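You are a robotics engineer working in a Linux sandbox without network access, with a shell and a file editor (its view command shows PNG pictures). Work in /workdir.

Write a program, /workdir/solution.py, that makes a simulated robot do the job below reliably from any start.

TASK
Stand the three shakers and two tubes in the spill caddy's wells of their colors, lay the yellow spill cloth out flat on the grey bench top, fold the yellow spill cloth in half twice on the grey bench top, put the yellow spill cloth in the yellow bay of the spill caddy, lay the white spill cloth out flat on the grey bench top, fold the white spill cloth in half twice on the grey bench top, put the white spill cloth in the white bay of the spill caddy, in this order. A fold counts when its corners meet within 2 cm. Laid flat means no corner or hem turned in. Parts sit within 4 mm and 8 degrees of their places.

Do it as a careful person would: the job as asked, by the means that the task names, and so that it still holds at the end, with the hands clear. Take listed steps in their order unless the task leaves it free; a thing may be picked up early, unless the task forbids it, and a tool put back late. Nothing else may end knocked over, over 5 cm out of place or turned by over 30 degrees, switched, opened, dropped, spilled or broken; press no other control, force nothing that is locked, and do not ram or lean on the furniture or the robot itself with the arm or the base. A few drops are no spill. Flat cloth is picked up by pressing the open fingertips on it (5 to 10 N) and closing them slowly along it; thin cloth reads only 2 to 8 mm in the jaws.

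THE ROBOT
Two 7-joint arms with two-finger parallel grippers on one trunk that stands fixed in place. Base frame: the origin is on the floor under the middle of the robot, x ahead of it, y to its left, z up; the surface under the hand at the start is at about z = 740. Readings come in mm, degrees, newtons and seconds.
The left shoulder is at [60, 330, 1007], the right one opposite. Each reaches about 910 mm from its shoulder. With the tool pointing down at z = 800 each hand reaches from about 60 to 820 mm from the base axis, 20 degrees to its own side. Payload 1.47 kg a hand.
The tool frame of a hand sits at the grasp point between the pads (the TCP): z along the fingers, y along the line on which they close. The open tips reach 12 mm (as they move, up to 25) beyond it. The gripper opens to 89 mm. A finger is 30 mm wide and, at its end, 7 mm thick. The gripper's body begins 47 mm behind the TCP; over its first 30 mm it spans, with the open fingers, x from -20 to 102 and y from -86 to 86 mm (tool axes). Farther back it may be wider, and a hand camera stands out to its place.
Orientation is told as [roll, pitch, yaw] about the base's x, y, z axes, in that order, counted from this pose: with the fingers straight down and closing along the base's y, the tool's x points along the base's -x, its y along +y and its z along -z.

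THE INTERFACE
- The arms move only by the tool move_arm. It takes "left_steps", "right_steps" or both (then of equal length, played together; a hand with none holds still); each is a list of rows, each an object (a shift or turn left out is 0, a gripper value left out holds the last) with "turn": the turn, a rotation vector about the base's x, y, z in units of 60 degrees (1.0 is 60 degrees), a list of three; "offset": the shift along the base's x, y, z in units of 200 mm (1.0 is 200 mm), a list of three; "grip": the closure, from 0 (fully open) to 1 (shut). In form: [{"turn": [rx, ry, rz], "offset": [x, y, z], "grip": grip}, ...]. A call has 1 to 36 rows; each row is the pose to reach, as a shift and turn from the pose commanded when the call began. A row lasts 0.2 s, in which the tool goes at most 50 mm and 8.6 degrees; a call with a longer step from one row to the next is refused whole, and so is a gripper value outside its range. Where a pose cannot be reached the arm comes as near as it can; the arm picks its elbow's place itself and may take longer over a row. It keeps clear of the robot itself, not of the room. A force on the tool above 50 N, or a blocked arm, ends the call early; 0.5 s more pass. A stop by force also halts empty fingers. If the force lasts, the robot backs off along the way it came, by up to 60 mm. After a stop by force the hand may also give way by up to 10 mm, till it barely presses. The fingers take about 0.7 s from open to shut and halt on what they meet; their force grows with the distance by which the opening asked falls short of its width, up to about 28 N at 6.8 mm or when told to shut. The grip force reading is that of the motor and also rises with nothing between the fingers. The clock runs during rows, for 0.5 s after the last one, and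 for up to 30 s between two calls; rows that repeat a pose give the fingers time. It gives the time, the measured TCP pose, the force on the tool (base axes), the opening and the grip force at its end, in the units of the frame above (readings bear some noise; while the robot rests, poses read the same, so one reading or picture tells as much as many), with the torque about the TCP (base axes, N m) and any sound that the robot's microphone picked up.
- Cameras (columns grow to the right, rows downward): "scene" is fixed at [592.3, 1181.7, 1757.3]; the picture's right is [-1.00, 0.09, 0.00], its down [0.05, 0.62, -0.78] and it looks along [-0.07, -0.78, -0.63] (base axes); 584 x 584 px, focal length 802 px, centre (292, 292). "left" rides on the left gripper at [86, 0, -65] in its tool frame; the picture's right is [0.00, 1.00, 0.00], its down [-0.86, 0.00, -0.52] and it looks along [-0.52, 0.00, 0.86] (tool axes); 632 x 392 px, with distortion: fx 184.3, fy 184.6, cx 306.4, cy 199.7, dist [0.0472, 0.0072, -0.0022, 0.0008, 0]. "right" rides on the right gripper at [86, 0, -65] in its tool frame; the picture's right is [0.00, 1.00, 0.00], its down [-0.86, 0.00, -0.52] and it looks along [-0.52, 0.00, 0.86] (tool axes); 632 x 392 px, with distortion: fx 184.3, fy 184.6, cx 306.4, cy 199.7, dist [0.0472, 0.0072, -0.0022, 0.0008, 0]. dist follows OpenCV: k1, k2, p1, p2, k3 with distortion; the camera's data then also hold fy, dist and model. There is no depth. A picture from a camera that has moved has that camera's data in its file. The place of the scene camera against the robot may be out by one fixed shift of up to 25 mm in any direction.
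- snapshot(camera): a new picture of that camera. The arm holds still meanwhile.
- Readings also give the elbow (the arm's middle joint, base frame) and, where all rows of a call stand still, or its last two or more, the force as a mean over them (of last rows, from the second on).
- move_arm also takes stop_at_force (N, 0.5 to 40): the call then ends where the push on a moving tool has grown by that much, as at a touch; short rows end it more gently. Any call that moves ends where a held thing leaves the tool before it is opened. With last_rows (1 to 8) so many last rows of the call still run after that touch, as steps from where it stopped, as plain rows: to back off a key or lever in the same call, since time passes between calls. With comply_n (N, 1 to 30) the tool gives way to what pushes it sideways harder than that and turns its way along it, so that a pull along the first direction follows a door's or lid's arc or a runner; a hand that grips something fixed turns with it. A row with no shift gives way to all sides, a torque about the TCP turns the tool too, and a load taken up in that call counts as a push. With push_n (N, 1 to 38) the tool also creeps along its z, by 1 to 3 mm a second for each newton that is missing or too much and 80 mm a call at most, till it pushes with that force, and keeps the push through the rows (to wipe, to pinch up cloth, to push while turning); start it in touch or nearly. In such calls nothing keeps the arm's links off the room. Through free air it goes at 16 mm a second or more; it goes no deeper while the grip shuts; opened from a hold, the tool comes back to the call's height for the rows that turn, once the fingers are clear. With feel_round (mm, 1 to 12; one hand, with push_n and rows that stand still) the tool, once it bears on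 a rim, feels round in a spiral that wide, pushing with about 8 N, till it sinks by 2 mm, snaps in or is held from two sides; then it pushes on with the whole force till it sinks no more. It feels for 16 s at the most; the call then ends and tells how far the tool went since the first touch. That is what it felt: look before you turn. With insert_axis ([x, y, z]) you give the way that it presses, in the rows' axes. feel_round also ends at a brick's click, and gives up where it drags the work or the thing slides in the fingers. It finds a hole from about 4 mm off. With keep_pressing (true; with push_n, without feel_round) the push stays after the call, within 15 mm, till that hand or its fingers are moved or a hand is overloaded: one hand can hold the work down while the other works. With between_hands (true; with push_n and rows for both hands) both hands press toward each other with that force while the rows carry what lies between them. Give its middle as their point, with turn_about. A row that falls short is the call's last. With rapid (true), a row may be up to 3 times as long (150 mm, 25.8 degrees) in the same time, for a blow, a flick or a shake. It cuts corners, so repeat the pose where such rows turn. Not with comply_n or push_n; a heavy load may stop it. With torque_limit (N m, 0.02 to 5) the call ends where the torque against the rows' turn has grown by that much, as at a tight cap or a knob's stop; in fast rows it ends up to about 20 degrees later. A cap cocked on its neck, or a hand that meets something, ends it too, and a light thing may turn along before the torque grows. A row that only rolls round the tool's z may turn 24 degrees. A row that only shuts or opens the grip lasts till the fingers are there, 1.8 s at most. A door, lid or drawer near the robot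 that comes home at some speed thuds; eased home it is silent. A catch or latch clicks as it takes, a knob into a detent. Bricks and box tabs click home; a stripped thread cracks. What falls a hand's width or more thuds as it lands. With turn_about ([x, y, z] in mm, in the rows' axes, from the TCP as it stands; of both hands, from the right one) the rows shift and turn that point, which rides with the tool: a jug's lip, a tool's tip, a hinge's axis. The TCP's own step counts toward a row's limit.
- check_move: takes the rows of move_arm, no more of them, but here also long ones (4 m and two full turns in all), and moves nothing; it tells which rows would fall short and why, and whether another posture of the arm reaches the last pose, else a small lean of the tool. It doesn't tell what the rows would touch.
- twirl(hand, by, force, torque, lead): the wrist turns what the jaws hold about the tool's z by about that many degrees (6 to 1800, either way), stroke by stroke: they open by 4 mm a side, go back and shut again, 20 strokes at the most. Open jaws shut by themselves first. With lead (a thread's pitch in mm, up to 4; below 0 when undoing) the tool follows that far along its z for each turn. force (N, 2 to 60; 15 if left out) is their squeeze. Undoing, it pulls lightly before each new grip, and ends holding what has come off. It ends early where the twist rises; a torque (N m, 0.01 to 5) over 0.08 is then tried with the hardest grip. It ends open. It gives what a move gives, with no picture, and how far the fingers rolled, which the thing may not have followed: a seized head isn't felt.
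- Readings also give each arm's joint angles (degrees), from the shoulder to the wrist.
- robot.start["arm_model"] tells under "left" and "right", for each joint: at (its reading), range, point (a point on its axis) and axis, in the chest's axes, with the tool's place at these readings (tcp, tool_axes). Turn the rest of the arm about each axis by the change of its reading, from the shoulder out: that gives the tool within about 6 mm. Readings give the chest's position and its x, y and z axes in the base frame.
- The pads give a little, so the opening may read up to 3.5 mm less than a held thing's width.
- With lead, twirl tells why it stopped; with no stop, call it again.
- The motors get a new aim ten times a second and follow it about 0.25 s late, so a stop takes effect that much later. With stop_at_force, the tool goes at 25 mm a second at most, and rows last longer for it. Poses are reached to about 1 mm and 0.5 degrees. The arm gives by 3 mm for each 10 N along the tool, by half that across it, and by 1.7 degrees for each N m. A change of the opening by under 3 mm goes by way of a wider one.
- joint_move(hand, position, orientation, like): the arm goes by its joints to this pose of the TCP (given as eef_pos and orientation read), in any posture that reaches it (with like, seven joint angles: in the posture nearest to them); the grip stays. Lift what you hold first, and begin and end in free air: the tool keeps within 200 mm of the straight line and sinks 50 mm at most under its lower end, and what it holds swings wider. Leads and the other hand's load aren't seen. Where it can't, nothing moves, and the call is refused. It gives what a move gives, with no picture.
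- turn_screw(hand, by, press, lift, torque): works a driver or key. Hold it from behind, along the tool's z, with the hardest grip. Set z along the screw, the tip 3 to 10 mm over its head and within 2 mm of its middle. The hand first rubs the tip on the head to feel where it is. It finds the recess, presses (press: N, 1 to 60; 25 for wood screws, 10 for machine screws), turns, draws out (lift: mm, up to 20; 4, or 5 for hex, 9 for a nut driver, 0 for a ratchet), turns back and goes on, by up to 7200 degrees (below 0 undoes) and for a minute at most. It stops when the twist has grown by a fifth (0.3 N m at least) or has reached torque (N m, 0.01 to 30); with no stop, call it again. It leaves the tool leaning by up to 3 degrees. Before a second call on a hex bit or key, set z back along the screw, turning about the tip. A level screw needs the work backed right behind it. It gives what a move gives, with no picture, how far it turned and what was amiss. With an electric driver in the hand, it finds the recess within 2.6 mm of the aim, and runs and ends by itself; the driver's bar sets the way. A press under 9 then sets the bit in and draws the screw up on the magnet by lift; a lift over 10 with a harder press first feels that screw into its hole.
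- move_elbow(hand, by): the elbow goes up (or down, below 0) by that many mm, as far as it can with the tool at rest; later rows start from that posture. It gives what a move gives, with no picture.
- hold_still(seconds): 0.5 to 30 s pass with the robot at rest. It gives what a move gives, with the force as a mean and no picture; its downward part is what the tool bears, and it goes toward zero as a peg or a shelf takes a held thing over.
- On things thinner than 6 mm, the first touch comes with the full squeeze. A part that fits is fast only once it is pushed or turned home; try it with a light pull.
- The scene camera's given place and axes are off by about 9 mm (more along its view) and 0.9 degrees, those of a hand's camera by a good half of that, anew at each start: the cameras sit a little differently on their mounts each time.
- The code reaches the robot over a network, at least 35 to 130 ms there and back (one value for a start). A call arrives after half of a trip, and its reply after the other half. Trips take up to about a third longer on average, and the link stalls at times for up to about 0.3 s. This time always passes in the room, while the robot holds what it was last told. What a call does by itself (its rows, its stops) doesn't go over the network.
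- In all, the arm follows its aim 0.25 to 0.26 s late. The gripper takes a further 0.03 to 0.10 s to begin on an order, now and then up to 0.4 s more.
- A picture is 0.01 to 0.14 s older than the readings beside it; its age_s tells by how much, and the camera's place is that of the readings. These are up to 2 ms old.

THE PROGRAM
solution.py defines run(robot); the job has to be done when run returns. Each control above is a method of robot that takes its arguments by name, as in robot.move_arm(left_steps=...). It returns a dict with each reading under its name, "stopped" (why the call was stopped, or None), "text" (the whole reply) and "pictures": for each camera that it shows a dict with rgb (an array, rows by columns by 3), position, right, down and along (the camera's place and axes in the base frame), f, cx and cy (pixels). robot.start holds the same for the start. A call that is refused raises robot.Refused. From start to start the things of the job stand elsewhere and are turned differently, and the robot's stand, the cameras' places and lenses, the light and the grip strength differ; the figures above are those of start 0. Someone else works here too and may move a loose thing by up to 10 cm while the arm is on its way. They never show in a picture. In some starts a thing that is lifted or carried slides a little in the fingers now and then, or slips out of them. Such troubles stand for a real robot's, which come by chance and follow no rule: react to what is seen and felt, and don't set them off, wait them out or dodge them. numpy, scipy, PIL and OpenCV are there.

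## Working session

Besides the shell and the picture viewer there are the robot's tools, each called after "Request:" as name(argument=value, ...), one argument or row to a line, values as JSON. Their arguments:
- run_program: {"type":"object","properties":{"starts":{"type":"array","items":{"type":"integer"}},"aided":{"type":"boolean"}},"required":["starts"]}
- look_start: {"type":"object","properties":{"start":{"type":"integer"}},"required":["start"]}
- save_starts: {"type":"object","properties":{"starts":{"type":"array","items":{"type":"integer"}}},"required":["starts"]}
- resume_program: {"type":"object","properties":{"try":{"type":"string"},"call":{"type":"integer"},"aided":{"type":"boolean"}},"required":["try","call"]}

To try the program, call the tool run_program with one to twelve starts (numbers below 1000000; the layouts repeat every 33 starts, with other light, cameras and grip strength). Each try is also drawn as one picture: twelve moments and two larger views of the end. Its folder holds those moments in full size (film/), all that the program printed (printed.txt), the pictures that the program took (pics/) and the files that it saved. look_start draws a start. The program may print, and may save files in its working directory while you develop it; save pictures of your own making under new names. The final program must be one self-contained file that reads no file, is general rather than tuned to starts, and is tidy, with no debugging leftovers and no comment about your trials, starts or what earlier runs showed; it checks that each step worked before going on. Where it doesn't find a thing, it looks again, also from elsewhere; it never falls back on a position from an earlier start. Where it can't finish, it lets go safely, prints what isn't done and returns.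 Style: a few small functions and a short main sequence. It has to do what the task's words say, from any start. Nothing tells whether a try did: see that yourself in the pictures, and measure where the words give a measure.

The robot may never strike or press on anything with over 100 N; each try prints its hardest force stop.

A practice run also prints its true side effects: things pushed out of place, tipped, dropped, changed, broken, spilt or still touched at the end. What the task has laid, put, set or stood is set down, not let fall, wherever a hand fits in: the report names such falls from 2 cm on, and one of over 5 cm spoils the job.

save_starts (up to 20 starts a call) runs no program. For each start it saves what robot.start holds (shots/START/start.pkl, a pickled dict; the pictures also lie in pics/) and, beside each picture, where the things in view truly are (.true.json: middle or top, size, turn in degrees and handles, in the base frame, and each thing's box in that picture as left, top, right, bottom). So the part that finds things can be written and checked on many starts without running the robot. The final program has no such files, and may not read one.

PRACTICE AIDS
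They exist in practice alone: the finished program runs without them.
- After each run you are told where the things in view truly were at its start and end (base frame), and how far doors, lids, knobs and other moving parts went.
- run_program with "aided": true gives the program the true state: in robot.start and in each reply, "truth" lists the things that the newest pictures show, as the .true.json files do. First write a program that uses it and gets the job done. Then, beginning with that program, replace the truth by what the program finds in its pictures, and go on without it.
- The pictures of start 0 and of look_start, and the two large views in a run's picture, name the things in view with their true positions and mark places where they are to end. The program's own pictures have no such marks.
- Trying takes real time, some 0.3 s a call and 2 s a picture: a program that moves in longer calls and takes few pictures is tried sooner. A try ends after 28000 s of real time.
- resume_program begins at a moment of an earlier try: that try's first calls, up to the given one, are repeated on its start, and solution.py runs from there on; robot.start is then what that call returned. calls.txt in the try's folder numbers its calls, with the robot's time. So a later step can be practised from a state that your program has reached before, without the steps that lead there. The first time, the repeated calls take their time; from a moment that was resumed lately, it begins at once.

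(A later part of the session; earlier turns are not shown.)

```bash
cd /workdir; ls; ls dev dev/parts; wc -l dev/parts/*.py; cat solution.py; cat dev/build.sh
```

```text
dev
pics
runs
shots
solution.py
start0
dev:
70_cloth_run014.py.txt
__pycache__
build.sh
cl0.py
dbg.py
devx.py
devx2.py
lab016.py
lab017.py
lab019.py
lab020.py
lab021.py
lg.sh
mock.py
mont.py
off.py
packs.py
parts
parts_015
parts_016
parts_019
parts_020
parts_021
rig0.py
rows.py
seq.py
sim
sol.py
strip.py
t1.py
t10.py
t11.py
t12.py
t13.py
t14.py
t15.py
t16.py
t17.py
t18.py
t19.py
t2.py
t20.py
t21.py
t3.py
t4.py
t5.py
t6.py
t7.py
t8.py
t9.py
view

dev/parts:
10_core.py
20_view.py
30_find.py
40_room.py
50_bottles.py
60_outline.py
70_cloth.py
80_fold.py
90_main.py
  211 dev/parts/10_core.py
  159 dev/parts/20_view.py
  188 dev/parts/30_find.py
  170 dev/parts/40_room.py
  250 dev/parts/50_bottles.py
  121 dev/parts/60_outline.py
  262 dev/parts/70_cloth.py
  313 dev/parts/80_fold.py
   43 dev/parts/90_main.py
 1717 total
import sys; sys.path.insert(0,'/workdir/dev')
import sol, devx2
from dbg import *
END=1
def run(robot):
    np.set_printoptions(precision=1,suppress=True,linewidth=250)
    s=Spy(robot); s.stop=END
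    try: sol.run(s)
    except Exception: print(traceback.format_exc())
#!/bin/sh
cd /workdir; cat dev/parts/*.py > dev/sol.py
```

```bash
cd /workdir; cat dev/parts/10_core.py dev/parts/20_view.py
```

```text
"""Stock the spill caddy: stand the bottles in their wells, then flatten, fold and stow both cloths.

A hand pose is [x, y, z, turn, lean_x, lean_y] in mm and degrees: `turn` is the compass direction of
the hand's camera side, and `lean` is the way and angle by which the fingers point off straight down.
"""
import collections
import itertools
import math

import cv2
import numpy as np
from scipy import ndimage, optimize
from scipy.spatial.transform import Rotation

LEFT, RIGHT = "left", "right"
HANDS = (LEFT, RIGHT)
SIDE = {LEFT: 1.0, RIGHT: -1.0}
BENCH = 740.0
TIP = 24.5                  # the nearly shut fingertips reach this far beyond the TCP
FULL_OPEN = 88.6
TRAVEL = 990.0              # TCP height at which a hand, or a bottle in it, clears everything


class Trouble(Exception):
    """A step did not work out."""


# ---------------------------------------------------------------- geometry

def unit(v):
    return np.asarray(v, float) / max(np.linalg.norm(v), 1e-9)


def perp(v):
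    return np.array([-v[1], v[0]])


def heading(v):
    return math.degrees(math.atan2(v[1], v[0]))


def towards(degrees):
    return np.array([math.cos(math.radians(degrees)), math.sin(math.radians(degrees))])


def wrap(degrees):
    return (degrees + 180.0) % 360.0 - 180.0


def gap(a, b):
    return float(np.linalg.norm(np.asarray(a)[:2] - np.asarray(b)[:2]))


def pose(xy, z, turn, lean=(0.0, 0.0)):
    return np.array([xy[0], xy[1], z, turn, lean[0], lean[1]], float)


def raised(p, dz):
    return p + [0, 0, dz, 0, 0, 0]


def at_height(p, z):
    return raised(p, z - p[2])


def tool_axes(p):
    c, s = towards(p[3])
    lean = Rotation.from_rotvec([p[5], -p[4], 0.0], degrees=True).as_matrix()
    return lean @ np.array([[c, s, 0.0], [s, -c, 0.0], [0.0, 0.0, -1.0]])


# ---------------------------------------------------------------- the arms

UPPER_ARM, FOREARM, WRIST_OFFSET, WRIST_TO_TCP = 297.7, 351.2, 76.0, 247.0
FOREARM_KINK = math.radians(12.8)


def shoulder(hand):
    return np.array([60.0, 330.0 * SIDE[hand], 1007.0])


def bearing(hand, xy):
    return heading(np.asarray(xy)[:2] - shoulder(hand)[:2])


def wrist_turn(hand, xy, direction):
    """The value of `turn` for that direction which lies within the wrist's range at xy."""
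    return bearing(hand, xy) + wrap(direction - bearing(hand, xy))


def slack(hand, p):
    """How far (roughly in mm) a pose is from the arm's limits with the elbow up; below 0 is out of reach."""
    axes = tool_axes(p)
    z, radial = axes[:, 2], np.zeros(3)
    for _ in range(3):
        span = p[:3] - WRIST_TO_TCP * z - WRIST_OFFSET * radial - shoulder(hand)
        length, along, level = np.linalg.norm(span), unit(span), unit([*perp(span), 0.0])
        cosine = (FOREARM ** 2 + length ** 2 - UPPER_ARM ** 2) / (2 * FOREARM * length)
        droop = math.acos(np.clip(cosine, -1, 1)) + FOREARM_KINK
        under = math.cos(droop) * np.cross(level, along) - math.sin(droop) * along
        twist = math.atan(z @ level / (z @ under + math.copysign(0.1, z @ under)))
        radial = unit(np.cross(z, math.cos(twist) * level - math.sin(twist) * under))
    roll = math.degrees(math.atan2(np.cross(axes[:, 0], radial) @ z, axes[:, 0] @ radial))
    nominal = p[3] - bearing(hand, p)
    roll = nominal + wrap(roll - nominal)
    return min(UPPER_ARM + FOREARM - 3 - length, length - 165, 2 * (163 - abs(roll)), 3 * (68 - abs(math.degrees(twist))))


def way_slack(hand, poses):
    """The least slack along straight moves through the poses."""
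    halves = [(a + b) / 2 for a, b in zip(poses, poses[1:])]
    return min(slack(hand, p) for p in [*poses, *halves])


def closure(opening):
    return float(np.clip(1 - opening / FULL_OPEN, 0, 1))


class Rig:
    """The robot, with its latest readings and the corrections found for its hand cameras."""

    def __init__(self, robot):
        self.robot = robot
        self.pose, self.aim = {}, {}
        self.mount = {hand: np.zeros(6) for hand in HANDS}
        self.balance = {hand: np.ones(3) for hand in HANDS}
        self.sweep_shifts = itertools.cycle([(0, 0), (-50, 60), (-20, -70)])
        self.note(robot.start, dict.fromkeys(HANDS))

    def note(self, reply, aims):
        """Takes in a reply; `aims` gives the poses that were commanded, or None where the robot chose its own."""
        self.reply = reply
        for hand in HANDS:
            axes = Rotation.from_euler("xyz", reply[hand + "_orientation"], degrees=True).as_matrix() * [-1, 1, -1]
            lean = unit(axes[:2, 2]) * math.degrees(math.acos(np.clip(-axes[2, 2], -1, 1)))
            upright = tool_axes(pose((0, 0), 0, 0, lean)).T @ axes[:, 0]
            place = reply[hand + "_eef_pos"]
            rough = bearing(hand, place) + SIDE[hand] * reply[hand + "_joint angles"][6]
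            self.pose[hand] = np.array([*place, rough + wrap(-heading(upright) - rough), *lean])
        for hand, aim in aims.items():
            kept = aim is not None and not reply.get("stopped") and np.linalg.norm(aim - self.pose[hand]) < 6
            self.aim[hand] = 0.8 * aim + 0.2 * self.pose[hand] if kept else self.pose[hand].copy()

    def opening(self, hand):
        return self.reply[hand + "_opening"]

    def force(self, hand):
        return np.array(self.reply[hand + "_contact_force"])

    def moment(self, hand):
        return np.array(self.reply[hand + "_moment"])

    def play(self, paths, openings, **options):
        """One call of the robot: a row for each pose of the paths ({hand: poses}), with those openings."""
        steps = {}
        for hand, path in paths.items():
            start, back = self.aim[hand], tool_axes(self.aim[hand]).T
            steps[hand + "_steps"] = [
                {"offset": ((p - start)[:3] / 200).tolist(),
                 "turn": (Rotation.from_matrix(tool_axes(p) @ back).as_rotvec(degrees=True) / 60).tolist(),
                 **({} if opening is None else {"grip": closure(opening)})} for p, opening in zip(path, openings)]
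        self.note(self.robot.move_arm(**steps, **options),
                  {hand: None if "push_n" in options else path[-1] for hand, path in paths.items()})

    def move(self, ways, step=42.0, opening=None, settle=0, **options):
        """Moves hands together along straight legs ({hand: pose or poses}); tells whether they arrived."""
        ways = {hand: np.vstack([self.aim[hand], way]) for hand, way in ways.items()}
        legs = np.stack([np.diff(way, axis=0) for way in ways.values()])
        counts = np.maximum(np.linalg.norm(legs[..., :3], axis=2) / step, np.linalg.norm(legs[..., 3:], axis=2) / 7.5)
        marks = np.r_[0, np.cumsum(np.maximum(np.ceil(counts.max(axis=0)), 1))]
        ticks = np.arange(1, marks[-1] + 1 + settle)
        paths = {hand: np.stack([np.interp(ticks, marks, way[:, k]) for k in range(6)], 1) for hand, way in ways.items()}
        done = 0
        while done < len(ticks):
            swing = np.max([abs(path[done:, 3] - self.pose[hand][3]) for hand, path in paths.items()], axis=0)
            end = done + max(1, min(36, int(np.sum(np.maximum.accumulate(swing) < (75 if swing.max() > 95 else 96)))))
            self.play({hand: path[done:end] for hand, path in paths.items()}, itertools.repeat(opening), **options)
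            if self.reply["stopped"] or any(np.linalg.norm(self.pose[hand] - path[end - 1]) > 22 for hand, path in paths.items()):
                return False
            for hand in ways:
                self.centre_elbow(hand)
            done = end
        return True

    def centre_elbow(self, hand):
        """Brings a raised arm's elbow back over the line from its shoulder to its wrist, away from the walls."""
        p, joints = self.pose[hand], self.reply[hand + "_joint angles"]
        direction = bearing(hand, p[:3] - WRIST_TO_TCP * tool_axes(p)[:, 2])
        aside = (self.reply[hand + "_elbow"] - shoulder(hand))[:2] @ perp(towards(direction))
        try:
            if p[2] > TRAVEL - 45 and gap(p, (400, 0)) < 400 and abs(joints[2]) > 65 and self.opening(hand) > 45:
                upright = [-SIDE[hand] * direction, 10, 0, joints[3], 0, joints[5], joints[6]]
                self.note(self.robot.joint_move(hand=hand, position=p[:3].tolist(), like=[float(angle) for angle in upright],
                                                orientation=self.reply[hand + "_orientation"]), {hand: self.aim[hand]})
            elif p[2] > BENCH + 130 and abs(aside) > 65:
                self.note(self.robot.move_elbow(hand=hand, by=150), {hand: self.aim[hand]})
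        except self.robot.Refused as refusal:
            print("REFUSED", refusal)  #DEV
            pass

    def fingers(self, hands, openings, stance=lambda opening: 0.0, **options):
        """Takes the jaws through those openings; `stance` tells how the hands' poses change with the opening."""
        ahead = [*openings[1:], openings[-1]]
        self.play({hand: [self.aim[hand] + stance(opening) - stance(self.opening(hand)) for opening in ahead] for hand in hands},
                  openings, **options)

    def look(self, hand):
        picture = self.robot.snapshot(camera=hand)["pictures"][hand]
        return View(picture, self.mount[hand], self.balance[hand], self.pose[hand], self.opening(hand))


# ---------------------------------------------------------------- pictures

CAMERA_IN_TOOL = np.array([86.0, 0.0, -65.0])


class Grid:
    """A level raster over the bench: the first index runs along x, the second along y."""

    def __init__(self, low, high, step):
        self.low, self.step = np.array(low[:2], float), step
        counts = np.round((np.array(high[:2]) - self.low) / step).astype(int) + 1
        self.xy = self.low + step * np.stack(np.indices(counts), -1)

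    @classmethod
    def around(cls, centre, reach, step):
        return cls(np.array(centre[:2]) - reach, np.array(centre[:2]) + reach, step)

    def at(self, z):
        return np.dstack([self.xy, np.full(self.xy.shape[:2], float(z))])

    def place(self, index):
        return self.low + self.step * np.asarray(index, float)

    def peak(self, score):
        """Place and height of the highest point of a score map, finer than the raster."""
        index = np.array(np.unravel_index(np.argmax(score), score.shape))
        fine = index.astype(float)
        for axis, d in enumerate(np.eye(2, dtype=int)):
            if 0 < index[axis] < score.shape[axis] - 1:
                a, b, c = (score[tuple(index + k * d)] for k in (-1, 0, 1))
                fine[axis] += 0.5 * (a - c) / min(a - 2 * b + c, -1e-9)
        return self.place(fine), float(score.max())


BENCH_GRID = Grid((150, -950), (1100, 750), 4.0)


def box_corners(x, y, z):
    return np.array(list(itertools.product(x, y, z)), float)


class View:
    """One picture of a hand camera; `mount` and `balance` are that camera's corrections."""

    def __init__(self, picture, mount, balance, hand_pose, opening):
        self.picture, self.mount, self.balance = picture, mount, balance
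        self.rgb = np.asarray(picture["rgb"], np.float32)
        self.clear = np.zeros(self.rgb.shape[:2], np.uint8)
        self.clear[2:-2, 2:-2] = 1
        half, parts = opening / 2, [box_corners((-40, 46), (-75, 75), (-62, -42))]
        for side in (-1, 1):
            parts.append(box_corners((-21, 21), (side * (half - 7), side * (half + 19)), (-25, 22 if half > 40 else 31)))
            parts.append(box_corners((-24, 24), (side * (half - 7), side * (half + 44)), (-60, -14)))
        for part in parts:
            outline = self.pixels(hand_pose[:3] + part @ tool_axes(hand_pose).T, np.zeros(6))
            cv2.fillConvexPoly(self.clear, cv2.convexHull(outline.astype(np.int32)), 0)

    def frame(self, mount=None):
        mount = self.mount if mount is None else mount
        axes = np.stack([self.picture[k] for k in ("right", "down", "along")], 1)
        return self.picture["position"] + axes @ mount[:3], axes @ Rotation.from_rotvec(mount[3:], degrees=True).as_matrix()

    @property
    def place(self):
        return self.frame()[0]

    def pixels(self, points, mount=None):
        place, axes = self.frame(mount)
        local = (points - place) @ axes
        depth = np.maximum(local[..., 2], 1e-3)
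        x, y = np.clip(local[..., 0] / depth, -2.5, 2.5), np.clip(local[..., 1] / depth, -2.5, 2.5)
        k1, k2, p1, p2, k3 = self.picture.get("dist", np.zeros(5))
        r2 = x * x + y * y
        radial = 1 + r2 * (k1 + r2 * (k2 + r2 * k3))
        u = x * radial + 2 * p1 * x * y + p2 * (r2 + 2 * x * x)
        v = y * radial + p1 * (r2 + 2 * y * y) + 2 * p2 * x * y
        f = self.picture["f"]
        return np.stack([f * u + self.picture["cx"], self.picture.get("fy", f) * v + self.picture["cy"]], -1)

    def sample(self, points):
        """Colours at a 2-D array of points, balanced so that the bench is grey, and which points are in sight."""
        uv = self.pixels(points).astype(np.float32)
        rgb = cv2.remap(self.rgb, uv, None, cv2.INTER_CUBIC, borderMode=cv2.BORDER_REPLICATE)
        return (np.clip(rgb, 1, 255) * self.balance).astype(np.float32), cv2.remap(self.clear, uv, None, cv2.INTER_NEAREST) > 0

    def steepness(self, points):
        """Cosine of the angle between the line of sight and straight down."""
        rays = self.place - points
        return rays[..., 2] / np.linalg.norm(rays, axis=-1)


def hue_and_saturation(rgb):
    hsv = cv2.cvtColor(rgb, cv2.COLOR_RGB2HSV)
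    return hsv[..., 0], hsv[..., 1]


HUES = {"red": (3, 13, 0.38), "orange": (27, 11, 0.45), "yellow": (50, 13, 0.33),
        "green": (125, 35, 0.28), "blue": (220, 20, 0.30), "purple": (280, 28, 0.26)}


def coloured(rgb, colour):
    hue, saturation = hue_and_saturation(rgb)
    if colour == "black":
        value = rgb.max(-1)
        surroundings = cv2.morphologyEx(value, cv2.MORPH_CLOSE, np.ones((25, 25), np.uint8))
        usual = np.median(value[value > 0.5 * np.percentile(value, 90)])
        return (value < 0.68 * np.minimum(surroundings, 1.12 * usual)) & (saturation < 0.3)
    middle, spread, least = HUES[colour]
    return (abs(wrap(hue - middle)) < spread) & (saturation > least) & (rgb.max(-1) > 25)


def warmth(rgb):
    """Log ratio of red to blue: zero on the bench, whatever the shade, and above it on white cloth."""
    return np.log(rgb[..., 0] / rgb[..., 2])


def mosaic(views, grid, z, feature):
    """Mean of a feature over the views, each counting by how steeply it looks; and where any of them sees."""
    points = grid.at(z)
    total, weights = 0.0, 0.0
    for view in views:
        rgb, seen = view.sample(points)
        weight = seen * np.maximum(view.steepness(points) - 0.35, 0) ** 4
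        total, weights = total + weight * feature(rgb), weights + weight
    return (total / np.maximum(weights, 1e-12)).astype(np.float32), weights > 0


def biggest_blob(mask):
    labels, count = ndimage.label(mask)
    return labels == 1 + np.argmax(np.bincount(labels.ravel(), minlength=2)[1:]) if count else mask


def edge_match(view, centre, feature, shape, search):
    """Slides an outline over the level of `centre`, to where the feature steps up most on entering it.

    shape(offsets) gives the signed distance from the outline and which parts of it count.
    Returns the place and the height of the step, which is zero if the outline is out of sight.
    """
    size, step = 36.0, 0.75
    distance, used = shape(Grid.around((0, 0), size, step).xy)
    kernel = (-distance * np.exp(-distance ** 2 / 4.5) * used).astype(np.float32)
    grid = Grid.around(centre, size + step * round(search / step), step)
    rgb, seen = view.sample(grid.at(centre[2]))
    total = abs(kernel).sum()
    score = cv2.matchTemplate(feature(rgb).astype(np.float32), kernel * 2 / total, cv2.TM_CCORR)
    hidden = cv2.matchTemplate((~seen).astype(np.float32), abs(kernel) / total, cv2.TM_CCORR)
    inner = Grid(grid.low + size, grid.xy[-1, -1] - size, step)
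    place, strength = inner.peak(score * (hidden < 0.02))
    inside = abs(place - centre[:2]).max() < step * (round(search / step) - 0.6)
    return np.array([*place, centre[2]]), strength * inside


def camera_over(xy, height, turn, lean):
    """The hand pose that puts its camera at that height above xy."""
    p = pose((0, 0), 0, turn, lean * towards(turn))
    p[:3] = np.array([xy[0], xy[1], height]) - tool_axes(p) @ CAMERA_IN_TOOL
    return p
```

```bash
cd /workdir; cat dev/parts/30_find.py dev/parts/40_room.py
```

```text
# ---------------------------------------------------------------- finding the bench, the caddy and the bottles

RIM, FLOOR = BENCH + 32.0, BENCH + 4.0
CADDY_HALF = np.array([124.0, 182.0])
LABEL_HALF = 60.0
BAYS = {"yellow": (-30.0, -90.0), "white": (-30.0, 90.0)}
BOTTLES = {                 # radius, height, place of its well in the caddy
    "green": (12.0, 80.0, (92.0, 146.0)),
    "black": (16.0, 80.0, (92.0, 82.0)),
    "purple": (21.0, 95.0, (92.0, 12.0)),
    "blue": (21.0, 95.0, (92.0, -65.5)),
    "orange": (21.0, 95.0, (92.0, -143.5)),
}
RING_WIDTH = 8.0            # a well's coloured ring ends this far outside its bottle


def balance_colours(view):
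    """Sets the camera's colour balance so that the bench under it comes out grey."""
    rgb, seen = view.sample(Grid.around(view.place, 200, 4.0).at(BENCH))
    logs = np.log(rgb[seen])
    tints = logs - logs.mean(axis=1, keepdims=True)
    tints = tints[np.linalg.norm(tints - np.median(tints, axis=0), axis=1) < 0.13]
    cool = tints[:, 0] - tints[:, 2]
    view.balance *= np.exp(-np.median(tints[cool < np.percentile(cool, 25) + 0.03], axis=0))


def looks_like_bench(rgb):
    """Which cells of BENCH_GRID are as grey and as bright as the middle of the bench."""
    smooth = cv2.GaussianBlur(rgb, (0, 0), 1.0)
    grey = (abs(warmth(smooth)) < 0.06) & (hue_and_saturation(smooth)[1] < 0.08)
    middle = (abs(BENCH_GRID.xy - [500, 0]) < [200, 280]).all(-1)
    shade = smooth[..., 1] / np.median(smooth[middle][:, 1])
    return grey & (shade > 0.55) & (shade < 1.18)


def find_bench(views):
    """The lowest and the highest corner of the grey bench top."""
    grey, seen = mosaic(views, BENCH_GRID, BENCH, looks_like_bench)
    top = biggest_blob(ndimage.binary_opening((grey > 0.5) & seen, iterations=3))
    spans = [np.flatnonzero(top.sum(axis=1 - axis) > 25) for axis in (0, 1)]
    if not all(map(len, spans)):
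        raise Trouble("the bench top is not in sight")
    return BENCH_GRID.place([s[0] for s in spans]), BENCH_GRID.place([s[-1] for s in spans])


def on_caddy(caddy, local, z):
    """A point given in the caddy's own axes; a caddy is [x, y, turn]."""
    u = towards(caddy[2])
    return np.array([*(caddy[:2] + local[0] * u + local[1] * perp(u)), z])


def in_caddy_axes(caddy, xy):
    u = towards(caddy[2])
    return (xy - caddy[:2]) @ np.stack([u, perp(u)], 1)


def beyond_caddy(caddy, xy):
    """Distance of points from the caddy's outline, below zero inside."""
    over = abs(in_caddy_axes(caddy, xy)) - CADDY_HALF
    return np.linalg.norm(np.maximum(over, 0), axis=-1) + np.minimum(over.max(axis=-1), 0)


def spot_caddy(views):
    """The caddy's rough place, from the pattern of its red parts; None if it is not in sight."""
    red, seen = mosaic(views, BENCH_GRID, RIM - 12, lambda rgb: coloured(rgb, "red"))
    signed, offsets = (2 * red - 1) * seen, Grid.around((0, 0), 240, BENCH_GRID.step).xy
    found = []
    for turn in range(0, 360, 3):
        caddy = np.array([0.0, 0.0, turn])
        outside = beyond_caddy(caddy, offsets)
        pattern = np.where(outside < 0, 1.0, -1.0 * (outside < 24))
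        for bay in BAYS.values():
            pattern[abs(in_caddy_axes(caddy, offsets) - bay).max(-1) < LABEL_HALF] = -1
        score = cv2.filter2D(signed, -1, (pattern / abs(pattern).sum()).astype(np.float32), borderType=cv2.BORDER_CONSTANT)
        place, fit = BENCH_GRID.peak(score)
        found.append((fit, *place, turn))
    return np.array(max(found)[1:]) if max(found)[0] > 0.35 else None


def caddy_marks(view, caddy, search):
    """Well rings and label corners in the picture, each as (point in the caddy's axes, pixel)."""
    def not_red(rgb):
        return (rgb[..., 1:].max(-1) - 0.45 * rgb[..., 0]) / np.median(rgb[..., 0])

    def ring(radius):
        return lambda xy: (np.linalg.norm(xy, axis=-1) - radius, 1.0)

    def corner(signs):
        def shape(xy):
            out = in_caddy_axes(np.array([0, 0, caddy[2]]), xy) * signs
            return out.max(-1), out.min(-1) > -28
        return shape

    marks = [((*well, RIM), ring(radius + RING_WIDTH), 0.07) for radius, _, well in BOTTLES.values()]
    marks += [((*(bay + LABEL_HALF * signs), FLOOR), corner(signs), 0.25)
              for bay in BAYS.values() for signs in np.array(list(itertools.product((-1, 1), repeat=2)))]
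    found = []
    for local, shape, least in marks:
        point = on_caddy(caddy, local, local[2])
        if view.steepness(point) > 0.62:
            point, strength = edge_match(view, point, not_red, shape, search)
            if strength > least:
                found.append((local, view.pixels(point)))
    return found


def fit_caddy(views, caddy, calibrate=False):
    """The caddy's exact place from its marks, or None; `calibrate` also corrects the camera's mount."""
    mount = views[0].mount
    for search in (15, 6):
        marks = [(view, *mark) for view in views for mark in caddy_marks(view, caddy, search)]
        if len(marks) < (12 if calibrate else 3):
            return None

        def misfit(x):
            errors = [view.pixels(on_caddy(x, local, local[2]), x[3:] if calibrate else None) - pixel for view, local, pixel in marks]
            return np.r_[np.ravel(errors), 0.25 * x[3:] / [4, 4, 4, 0.5, 0.5, 0.5] if calibrate else []]

        x = np.r_[caddy, mount] if calibrate else caddy
        for scale in (3.0, 0.4):
            x = optimize.least_squares(misfit, x, loss="cauchy", f_scale=scale).x
        caddy = x[:3]
        if calibrate:
            mount[:] = x[3:]
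    agreeing = np.linalg.norm(misfit(x)[:2 * len(marks)].reshape(-1, 2), axis=1) < 1.3
    fit_caddy.debug = (len(marks), agreeing.sum(), np.median(abs(misfit(x))), marks)  #DEV
    return caddy if agreeing.sum() >= max(3, 0.55 * len(marks)) else None


def spot_cap(views, colour, top, grid, allowed=True):
    """Where a cap of that colour best fills its disc at that height and ends on its far side; and how well."""
    radius, points = BOTTLES[colour][0], grid.at(top)
    offsets = np.linalg.norm(Grid.around((0, 0), grid.step * round((radius + 4) / grid.step), grid.step).xy, axis=-1)
    disc = (offsets < radius - 1.5).astype(np.float32)
    total, weights = 0.0, 0.0
    for view in views:
        rgb, seen = view.sample(points)
        mask = (coloured(rgb, colour) & seen).astype(np.float32)
        away = np.arctan2(grid.xy[..., 1] - view.place[1], grid.xy[..., 0] - view.place[0])
        index, beyond = np.indices(mask.shape, np.float32), 0.0
        for turn in np.radians([-100, -50, 0, 50, 100]):
            shifted = index + (radius + 6) / grid.step * np.stack([np.cos(away + turn), np.sin(away + turn)])
            beyond = beyond + ndimage.map_coordinates(mask, shifted, order=1) / 5
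        weight = ndimage.binary_erosion(seen, disc) * np.maximum(view.steepness(points) - 0.4, 0) ** 2
        total, weights = total + weight * (cv2.filter2D(mask, -1, disc / disc.sum()) ** 2 - 0.65 * beyond), weights + weight
    return grid.peak(ndimage.gaussian_filter(total / (weights + 0.004) * allowed, 0.7))


def pale(rgb):
    grey = hue_and_saturation(rgb)[1] < 0.2
    return grey & (rgb[..., 1] > 1.1 * np.median(rgb[grey][:, 1])) if grey.any() else grey


def spot_fallen(views, colour, grid, allowed=True):
    """Where a bottle best seems to lie, as [x, y, direction from its foot to its cap]; and how well."""
    radius, height, _ = BOTTLES[colour]
    cap = mosaic(views, grid, BENCH + radius, lambda rgb: coloured(rgb, colour))[0]
    body = mosaic(views, grid, BENCH + radius, lambda rgb: coloured(rgb, colour) | pale(rgb))[0]
    offsets, found = Grid.around((0, 0), 72, grid.step).xy, []

    def contrast(feature, outside, counted):
        inner, outer = outside < -1.5, (outside > 3) & (outside < 11) & counted
        return cv2.filter2D(feature, -1, (inner / inner.sum() - outer / outer.sum()).astype(np.float32))

    for turn in np.arange(0, 360, 2 * grid.step):
        along, across = offsets @ towards(turn), abs(offsets @ perp(towards(turn))) - radius
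        score = contrast(cap, np.maximum(abs(along - height / 2 + 7) - 7, across), along > height / 2 - 14)
        score = score + contrast(body, np.maximum(abs(along) - height / 2, across), True)
        place, fit = grid.peak(score / 2 * allowed)
        found.append((fit, *place, turn))
    return np.array(max(found)[1:]), max(found)[0]


def measure_cap(view, colour, top, near):
    """The exact middle of a cap within reach of `near`, or None."""
    rough, fit = spot_cap([view], colour, top, Grid.around(near, 150, 2.0))
    if fit < 0.5:
        return None
    radius, away = BOTTLES[colour][0], rough - view.place[:2]
    own = np.median(view.sample(Grid.around(rough, radius / 2, 1.0).at(top))[0], axis=(0, 1))
    key = -own if colour == "black" else own - own.mean()

    def far_rim(xy):
        r = np.linalg.norm(xy, axis=-1)
        return r - radius, (xy @ unit(away) > -0.3 * r) | (np.linalg.norm(away) < radius)

    point, strength = edge_match(view, np.array([*rough, top]), lambda rgb: rgb @ key / (key @ key), far_rim, 10)
    return point[:2] if strength > 0.12 else rough if fit > 0.75 else None
# ---------------------------------------------------------------- keeping track of the room

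PARKED = {hand: pose((400, 450 * SIDE[hand]), 1030, 0) for hand in HANDS}
SURVEY = [
    {LEFT: pose((430, 380), 1070, 0, (14, 0)), RIGHT: pose((480, -330), 1080, 0, (18, 0))},
    {LEFT: pose((620, 230), 1070, 0, (40, 0)), RIGHT: pose((620, -150), 1070, 0, (40, 0))},
    {LEFT: pose((400, 260), 1070, 0, (14, 0)), RIGHT: pose((430, -30), 1070, 0, (14, 0))},
]


def other(hand):
    return LEFT if hand == RIGHT else RIGHT


def hand_boxes(opening):
    """Lowest and highest corners of boxes that hold the hand, in the tool's axes."""
    half = opening / 2
    return np.array([[(-16, -half - 12, -15), (16, half + 12, TIP)],
                     [(-20, -half - 42, -47), (20, half + 42, -15)],
                     [(-25, -80, -80), (105, 80, -47)],
                     [(-70, -55, -300), (105, 55, -77)]], float)


def hand_distance(p, opening, points):
    """The least distance of a hand in that pose from the points."""
    boxes, local = hand_boxes(opening), ((points - p[:3]) @ tool_axes(p))[:, None]
    return np.linalg.norm(np.maximum(np.maximum(boxes[:, 0] - local, local - boxes[:, 1]), 0), axis=-1).min()


def hand_points(p, opening):
    """Points all over a hand in that pose."""
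    return p[:3] + np.vstack([box_corners(*np.linspace(*box, 5).T) for box in hand_boxes(opening)]) @ tool_axes(p).T


class Room:
    """Where the bench, the caddy and the bottles were last seen."""

    def __init__(self):
        self.low = self.high = self.caddy = self.bare = self.zone = self.crease = self.free_end = None
        self.cloths = {}
        self.chance = np.random.default_rng(0)
        self.bottles = {}           # colour: [x, y] if standing, [x, y, direction] if fallen, None if not known
        self.seated = set()
        self.misses = []            # (colour, place) of sightings that a close look did not bear out

    def well(self, colour):
        return on_caddy(self.caddy, BOTTLES[colour][2], RIM)[:2]

    def inside(self, xy):
        """Distance of points from the edge of the bench, below zero outside."""
        return np.minimum(xy - self.low, self.high - xy).min(axis=-1)

    def obstacles(self, without):
        cells = Grid((-120, -178), (120, 178), 178 / 15).xy.reshape(-1, 2)
        in_bay = np.any([(abs(cells - bay) < 86).all(-1) for bay in BAYS.values()], axis=0)
        points = [on_caddy(self.caddy, cell, RIM) for cell in cells[~in_bay]]
        for colour, (radius, height, _) in BOTTLES.items():
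            xy = self.well(colour) if colour in self.seated else self.bottles.get(colour)
            if xy is not None and colour != without:
                points += [[*(xy[:2] + radius * towards(a)), z] for a in range(0, 360, 30) for z in np.linspace(BENCH, FLOOR + height, 7)]
        return np.array(points)

    def clearance(self, p, opening, obstacles):
        """The least distance of the hand from the obstacles and from the walls behind and right of the bench."""
        points = hand_points(p, opening)
        return min(hand_distance(p, opening, obstacles), self.high[0] - points[:, 0].max() - 10, points[:, 1].min() - self.low[1] - 10)


def rise(rig):
    """Brings low hands straight up, and inward as far as their reach asks."""
    for hand in HANDS:
        if rig.pose[hand][2] < TRAVEL - 50:
            up = at_height(rig.pose[hand], TRAVEL - 40)
            while slack(hand, up) < min(0, slack(hand, rig.pose[hand])) and gap(up, shoulder(hand)) > 550:
                up[:2] -= 10 * towards(bearing(hand, up))
            rig.move({hand: [at_height(rig.pose[hand], max(rig.pose[hand][2], 890)), up]})


def travel(rig, hand, goal, **options):
    """Takes one hand to a pose in free air, with the other one out of its way."""
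    idle = rig.aim[other(hand)]
    if gap(idle, PARKED[other(hand)]) > 20:
        rig.move({other(hand): [at_height(idle, max(idle[2], 890)), PARKED[other(hand)]]})
    return rig.move({hand: goal}, settle=2, **options)


def look_at(rig, hand, xy, height, turn=0.0, opening=FULL_OPEN):
    """A picture from as nearly above xy as the hand reaches; `turn` counts from the arm's own direction."""
    direction = bearing(hand, xy)
    choices = (camera_over(xy - back * towards(direction), height, direction + turn * share, lean)
               for back in range(0, 400, 25) for share in (1, 0.6) for lean in (14, 24, 34, 44))
    travel(rig, hand, next((p for p in choices if slack(hand, p) > 8), PARKED[hand]), opening=opening)
    return rig.look(hand)


def sweep(rig):
    """Pictures of the whole bench from both hands, each time from somewhat different places."""
    rise(rig)
    views, shift = [], next(rig.sweep_shifts)
    for stop in SURVEY:
        rig.move({hand: p + [*shift, 0, 0, 0, 0] for hand, p in stop.items()}, opening=FULL_OPEN, settle=2)
        views += [rig.look(hand) for hand in HANDS]
    return views


def first_survey(rig, room):
    """Finds the bench and the caddy, and corrects the right camera's mount on the caddy's marks."""
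    views = sweep(rig)
    for view in views[-2:]:
        balance_colours(view)
    room.low, room.high = find_bench(views)
    for _ in range(3):
        rough = spot_caddy(views)
        if rough is not None:
            spot = on_caddy(rough, (50, 0), RIM)[:2]
            close = [look_at(rig, RIGHT, spot, height, turn) for height, turn in ((1040, -100), (1020, 0), (1040, 100))]
            room.caddy = fit_caddy([view for view in views[1::2] + close], rough, calibrate=True)
            if room.caddy is not None:
                return note_things(room, views + close)
        views = sweep(rig)
    raise Trouble("the spill caddy was not found")


def note_things(room, views):
    room.bare = mosaic(views, BENCH_GRID, BENCH, looks_like_bench)[0] > 0.5
    for colour in BAYS:
        mask = cloth_mask(views, room, colour, BENCH_GRID)[0]
        if mask.any():
            room.cloths[colour] = BENCH_GRID.xy[mask].mean(axis=0)
    for colour in BOTTLES.keys() - room.seated:
        allowed = (room.inside(BENCH_GRID.xy) > 25) & (BENCH_GRID.xy[..., 0] > room.low[0] + 60 * (colour == "black"))
        for place in [place for name, place in room.misses if name == colour]:
            allowed = allowed * np.where(np.linalg.norm(BENCH_GRID.xy - place[:2], axis=-1) < 25, 0.6, 1.0)
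        place, fit = spot_cap(views, colour, BENCH + BOTTLES[colour][1], BENCH_GRID, allowed)
        if fit < 0.42:
            lying, lying_fit = spot_fallen(views, colour, BENCH_GRID, allowed)
            place, fit = (lying, lying_fit) if lying_fit > fit + 0.28 else (place, fit)
        room.bottles[colour] = place if fit > 0.15 else None


def survey(rig, room):
    views = sweep(rig)
    rough = spot_caddy(views)
    if rough is not None and np.linalg.norm(wrap(rough - room.caddy)) > 8:
        room.caddy = rough
    note_things(room, views)


def caddy_in_place(room, view):
    """Whether the picture shows the caddy where it was; small shifts are taken over."""
    exact = fit_caddy([view], room.caddy)
    if exact is not None:
        room.caddy = exact
        return True
    marks = caddy_marks(view, room.caddy, 5)
    return any(gap(view.pixels(on_caddy(room.caddy, local, local[2])), pixel) < 1.5 for local, pixel in marks)


def find_caddy(rig, room, opening):
    """Looks for the caddy from above, with whatever the right hand holds."""
    for height, turn in ((1080, 0), (1110, 70), (1110, -70)):
        view = look_at(rig, RIGHT, room.caddy[:2], height, turn, opening)
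        rough = spot_caddy([view])
        if rough is not None:
            exact = fit_caddy([view], rough)
            room.caddy = rough if exact is None else exact
            if exact is not None:
                return
```

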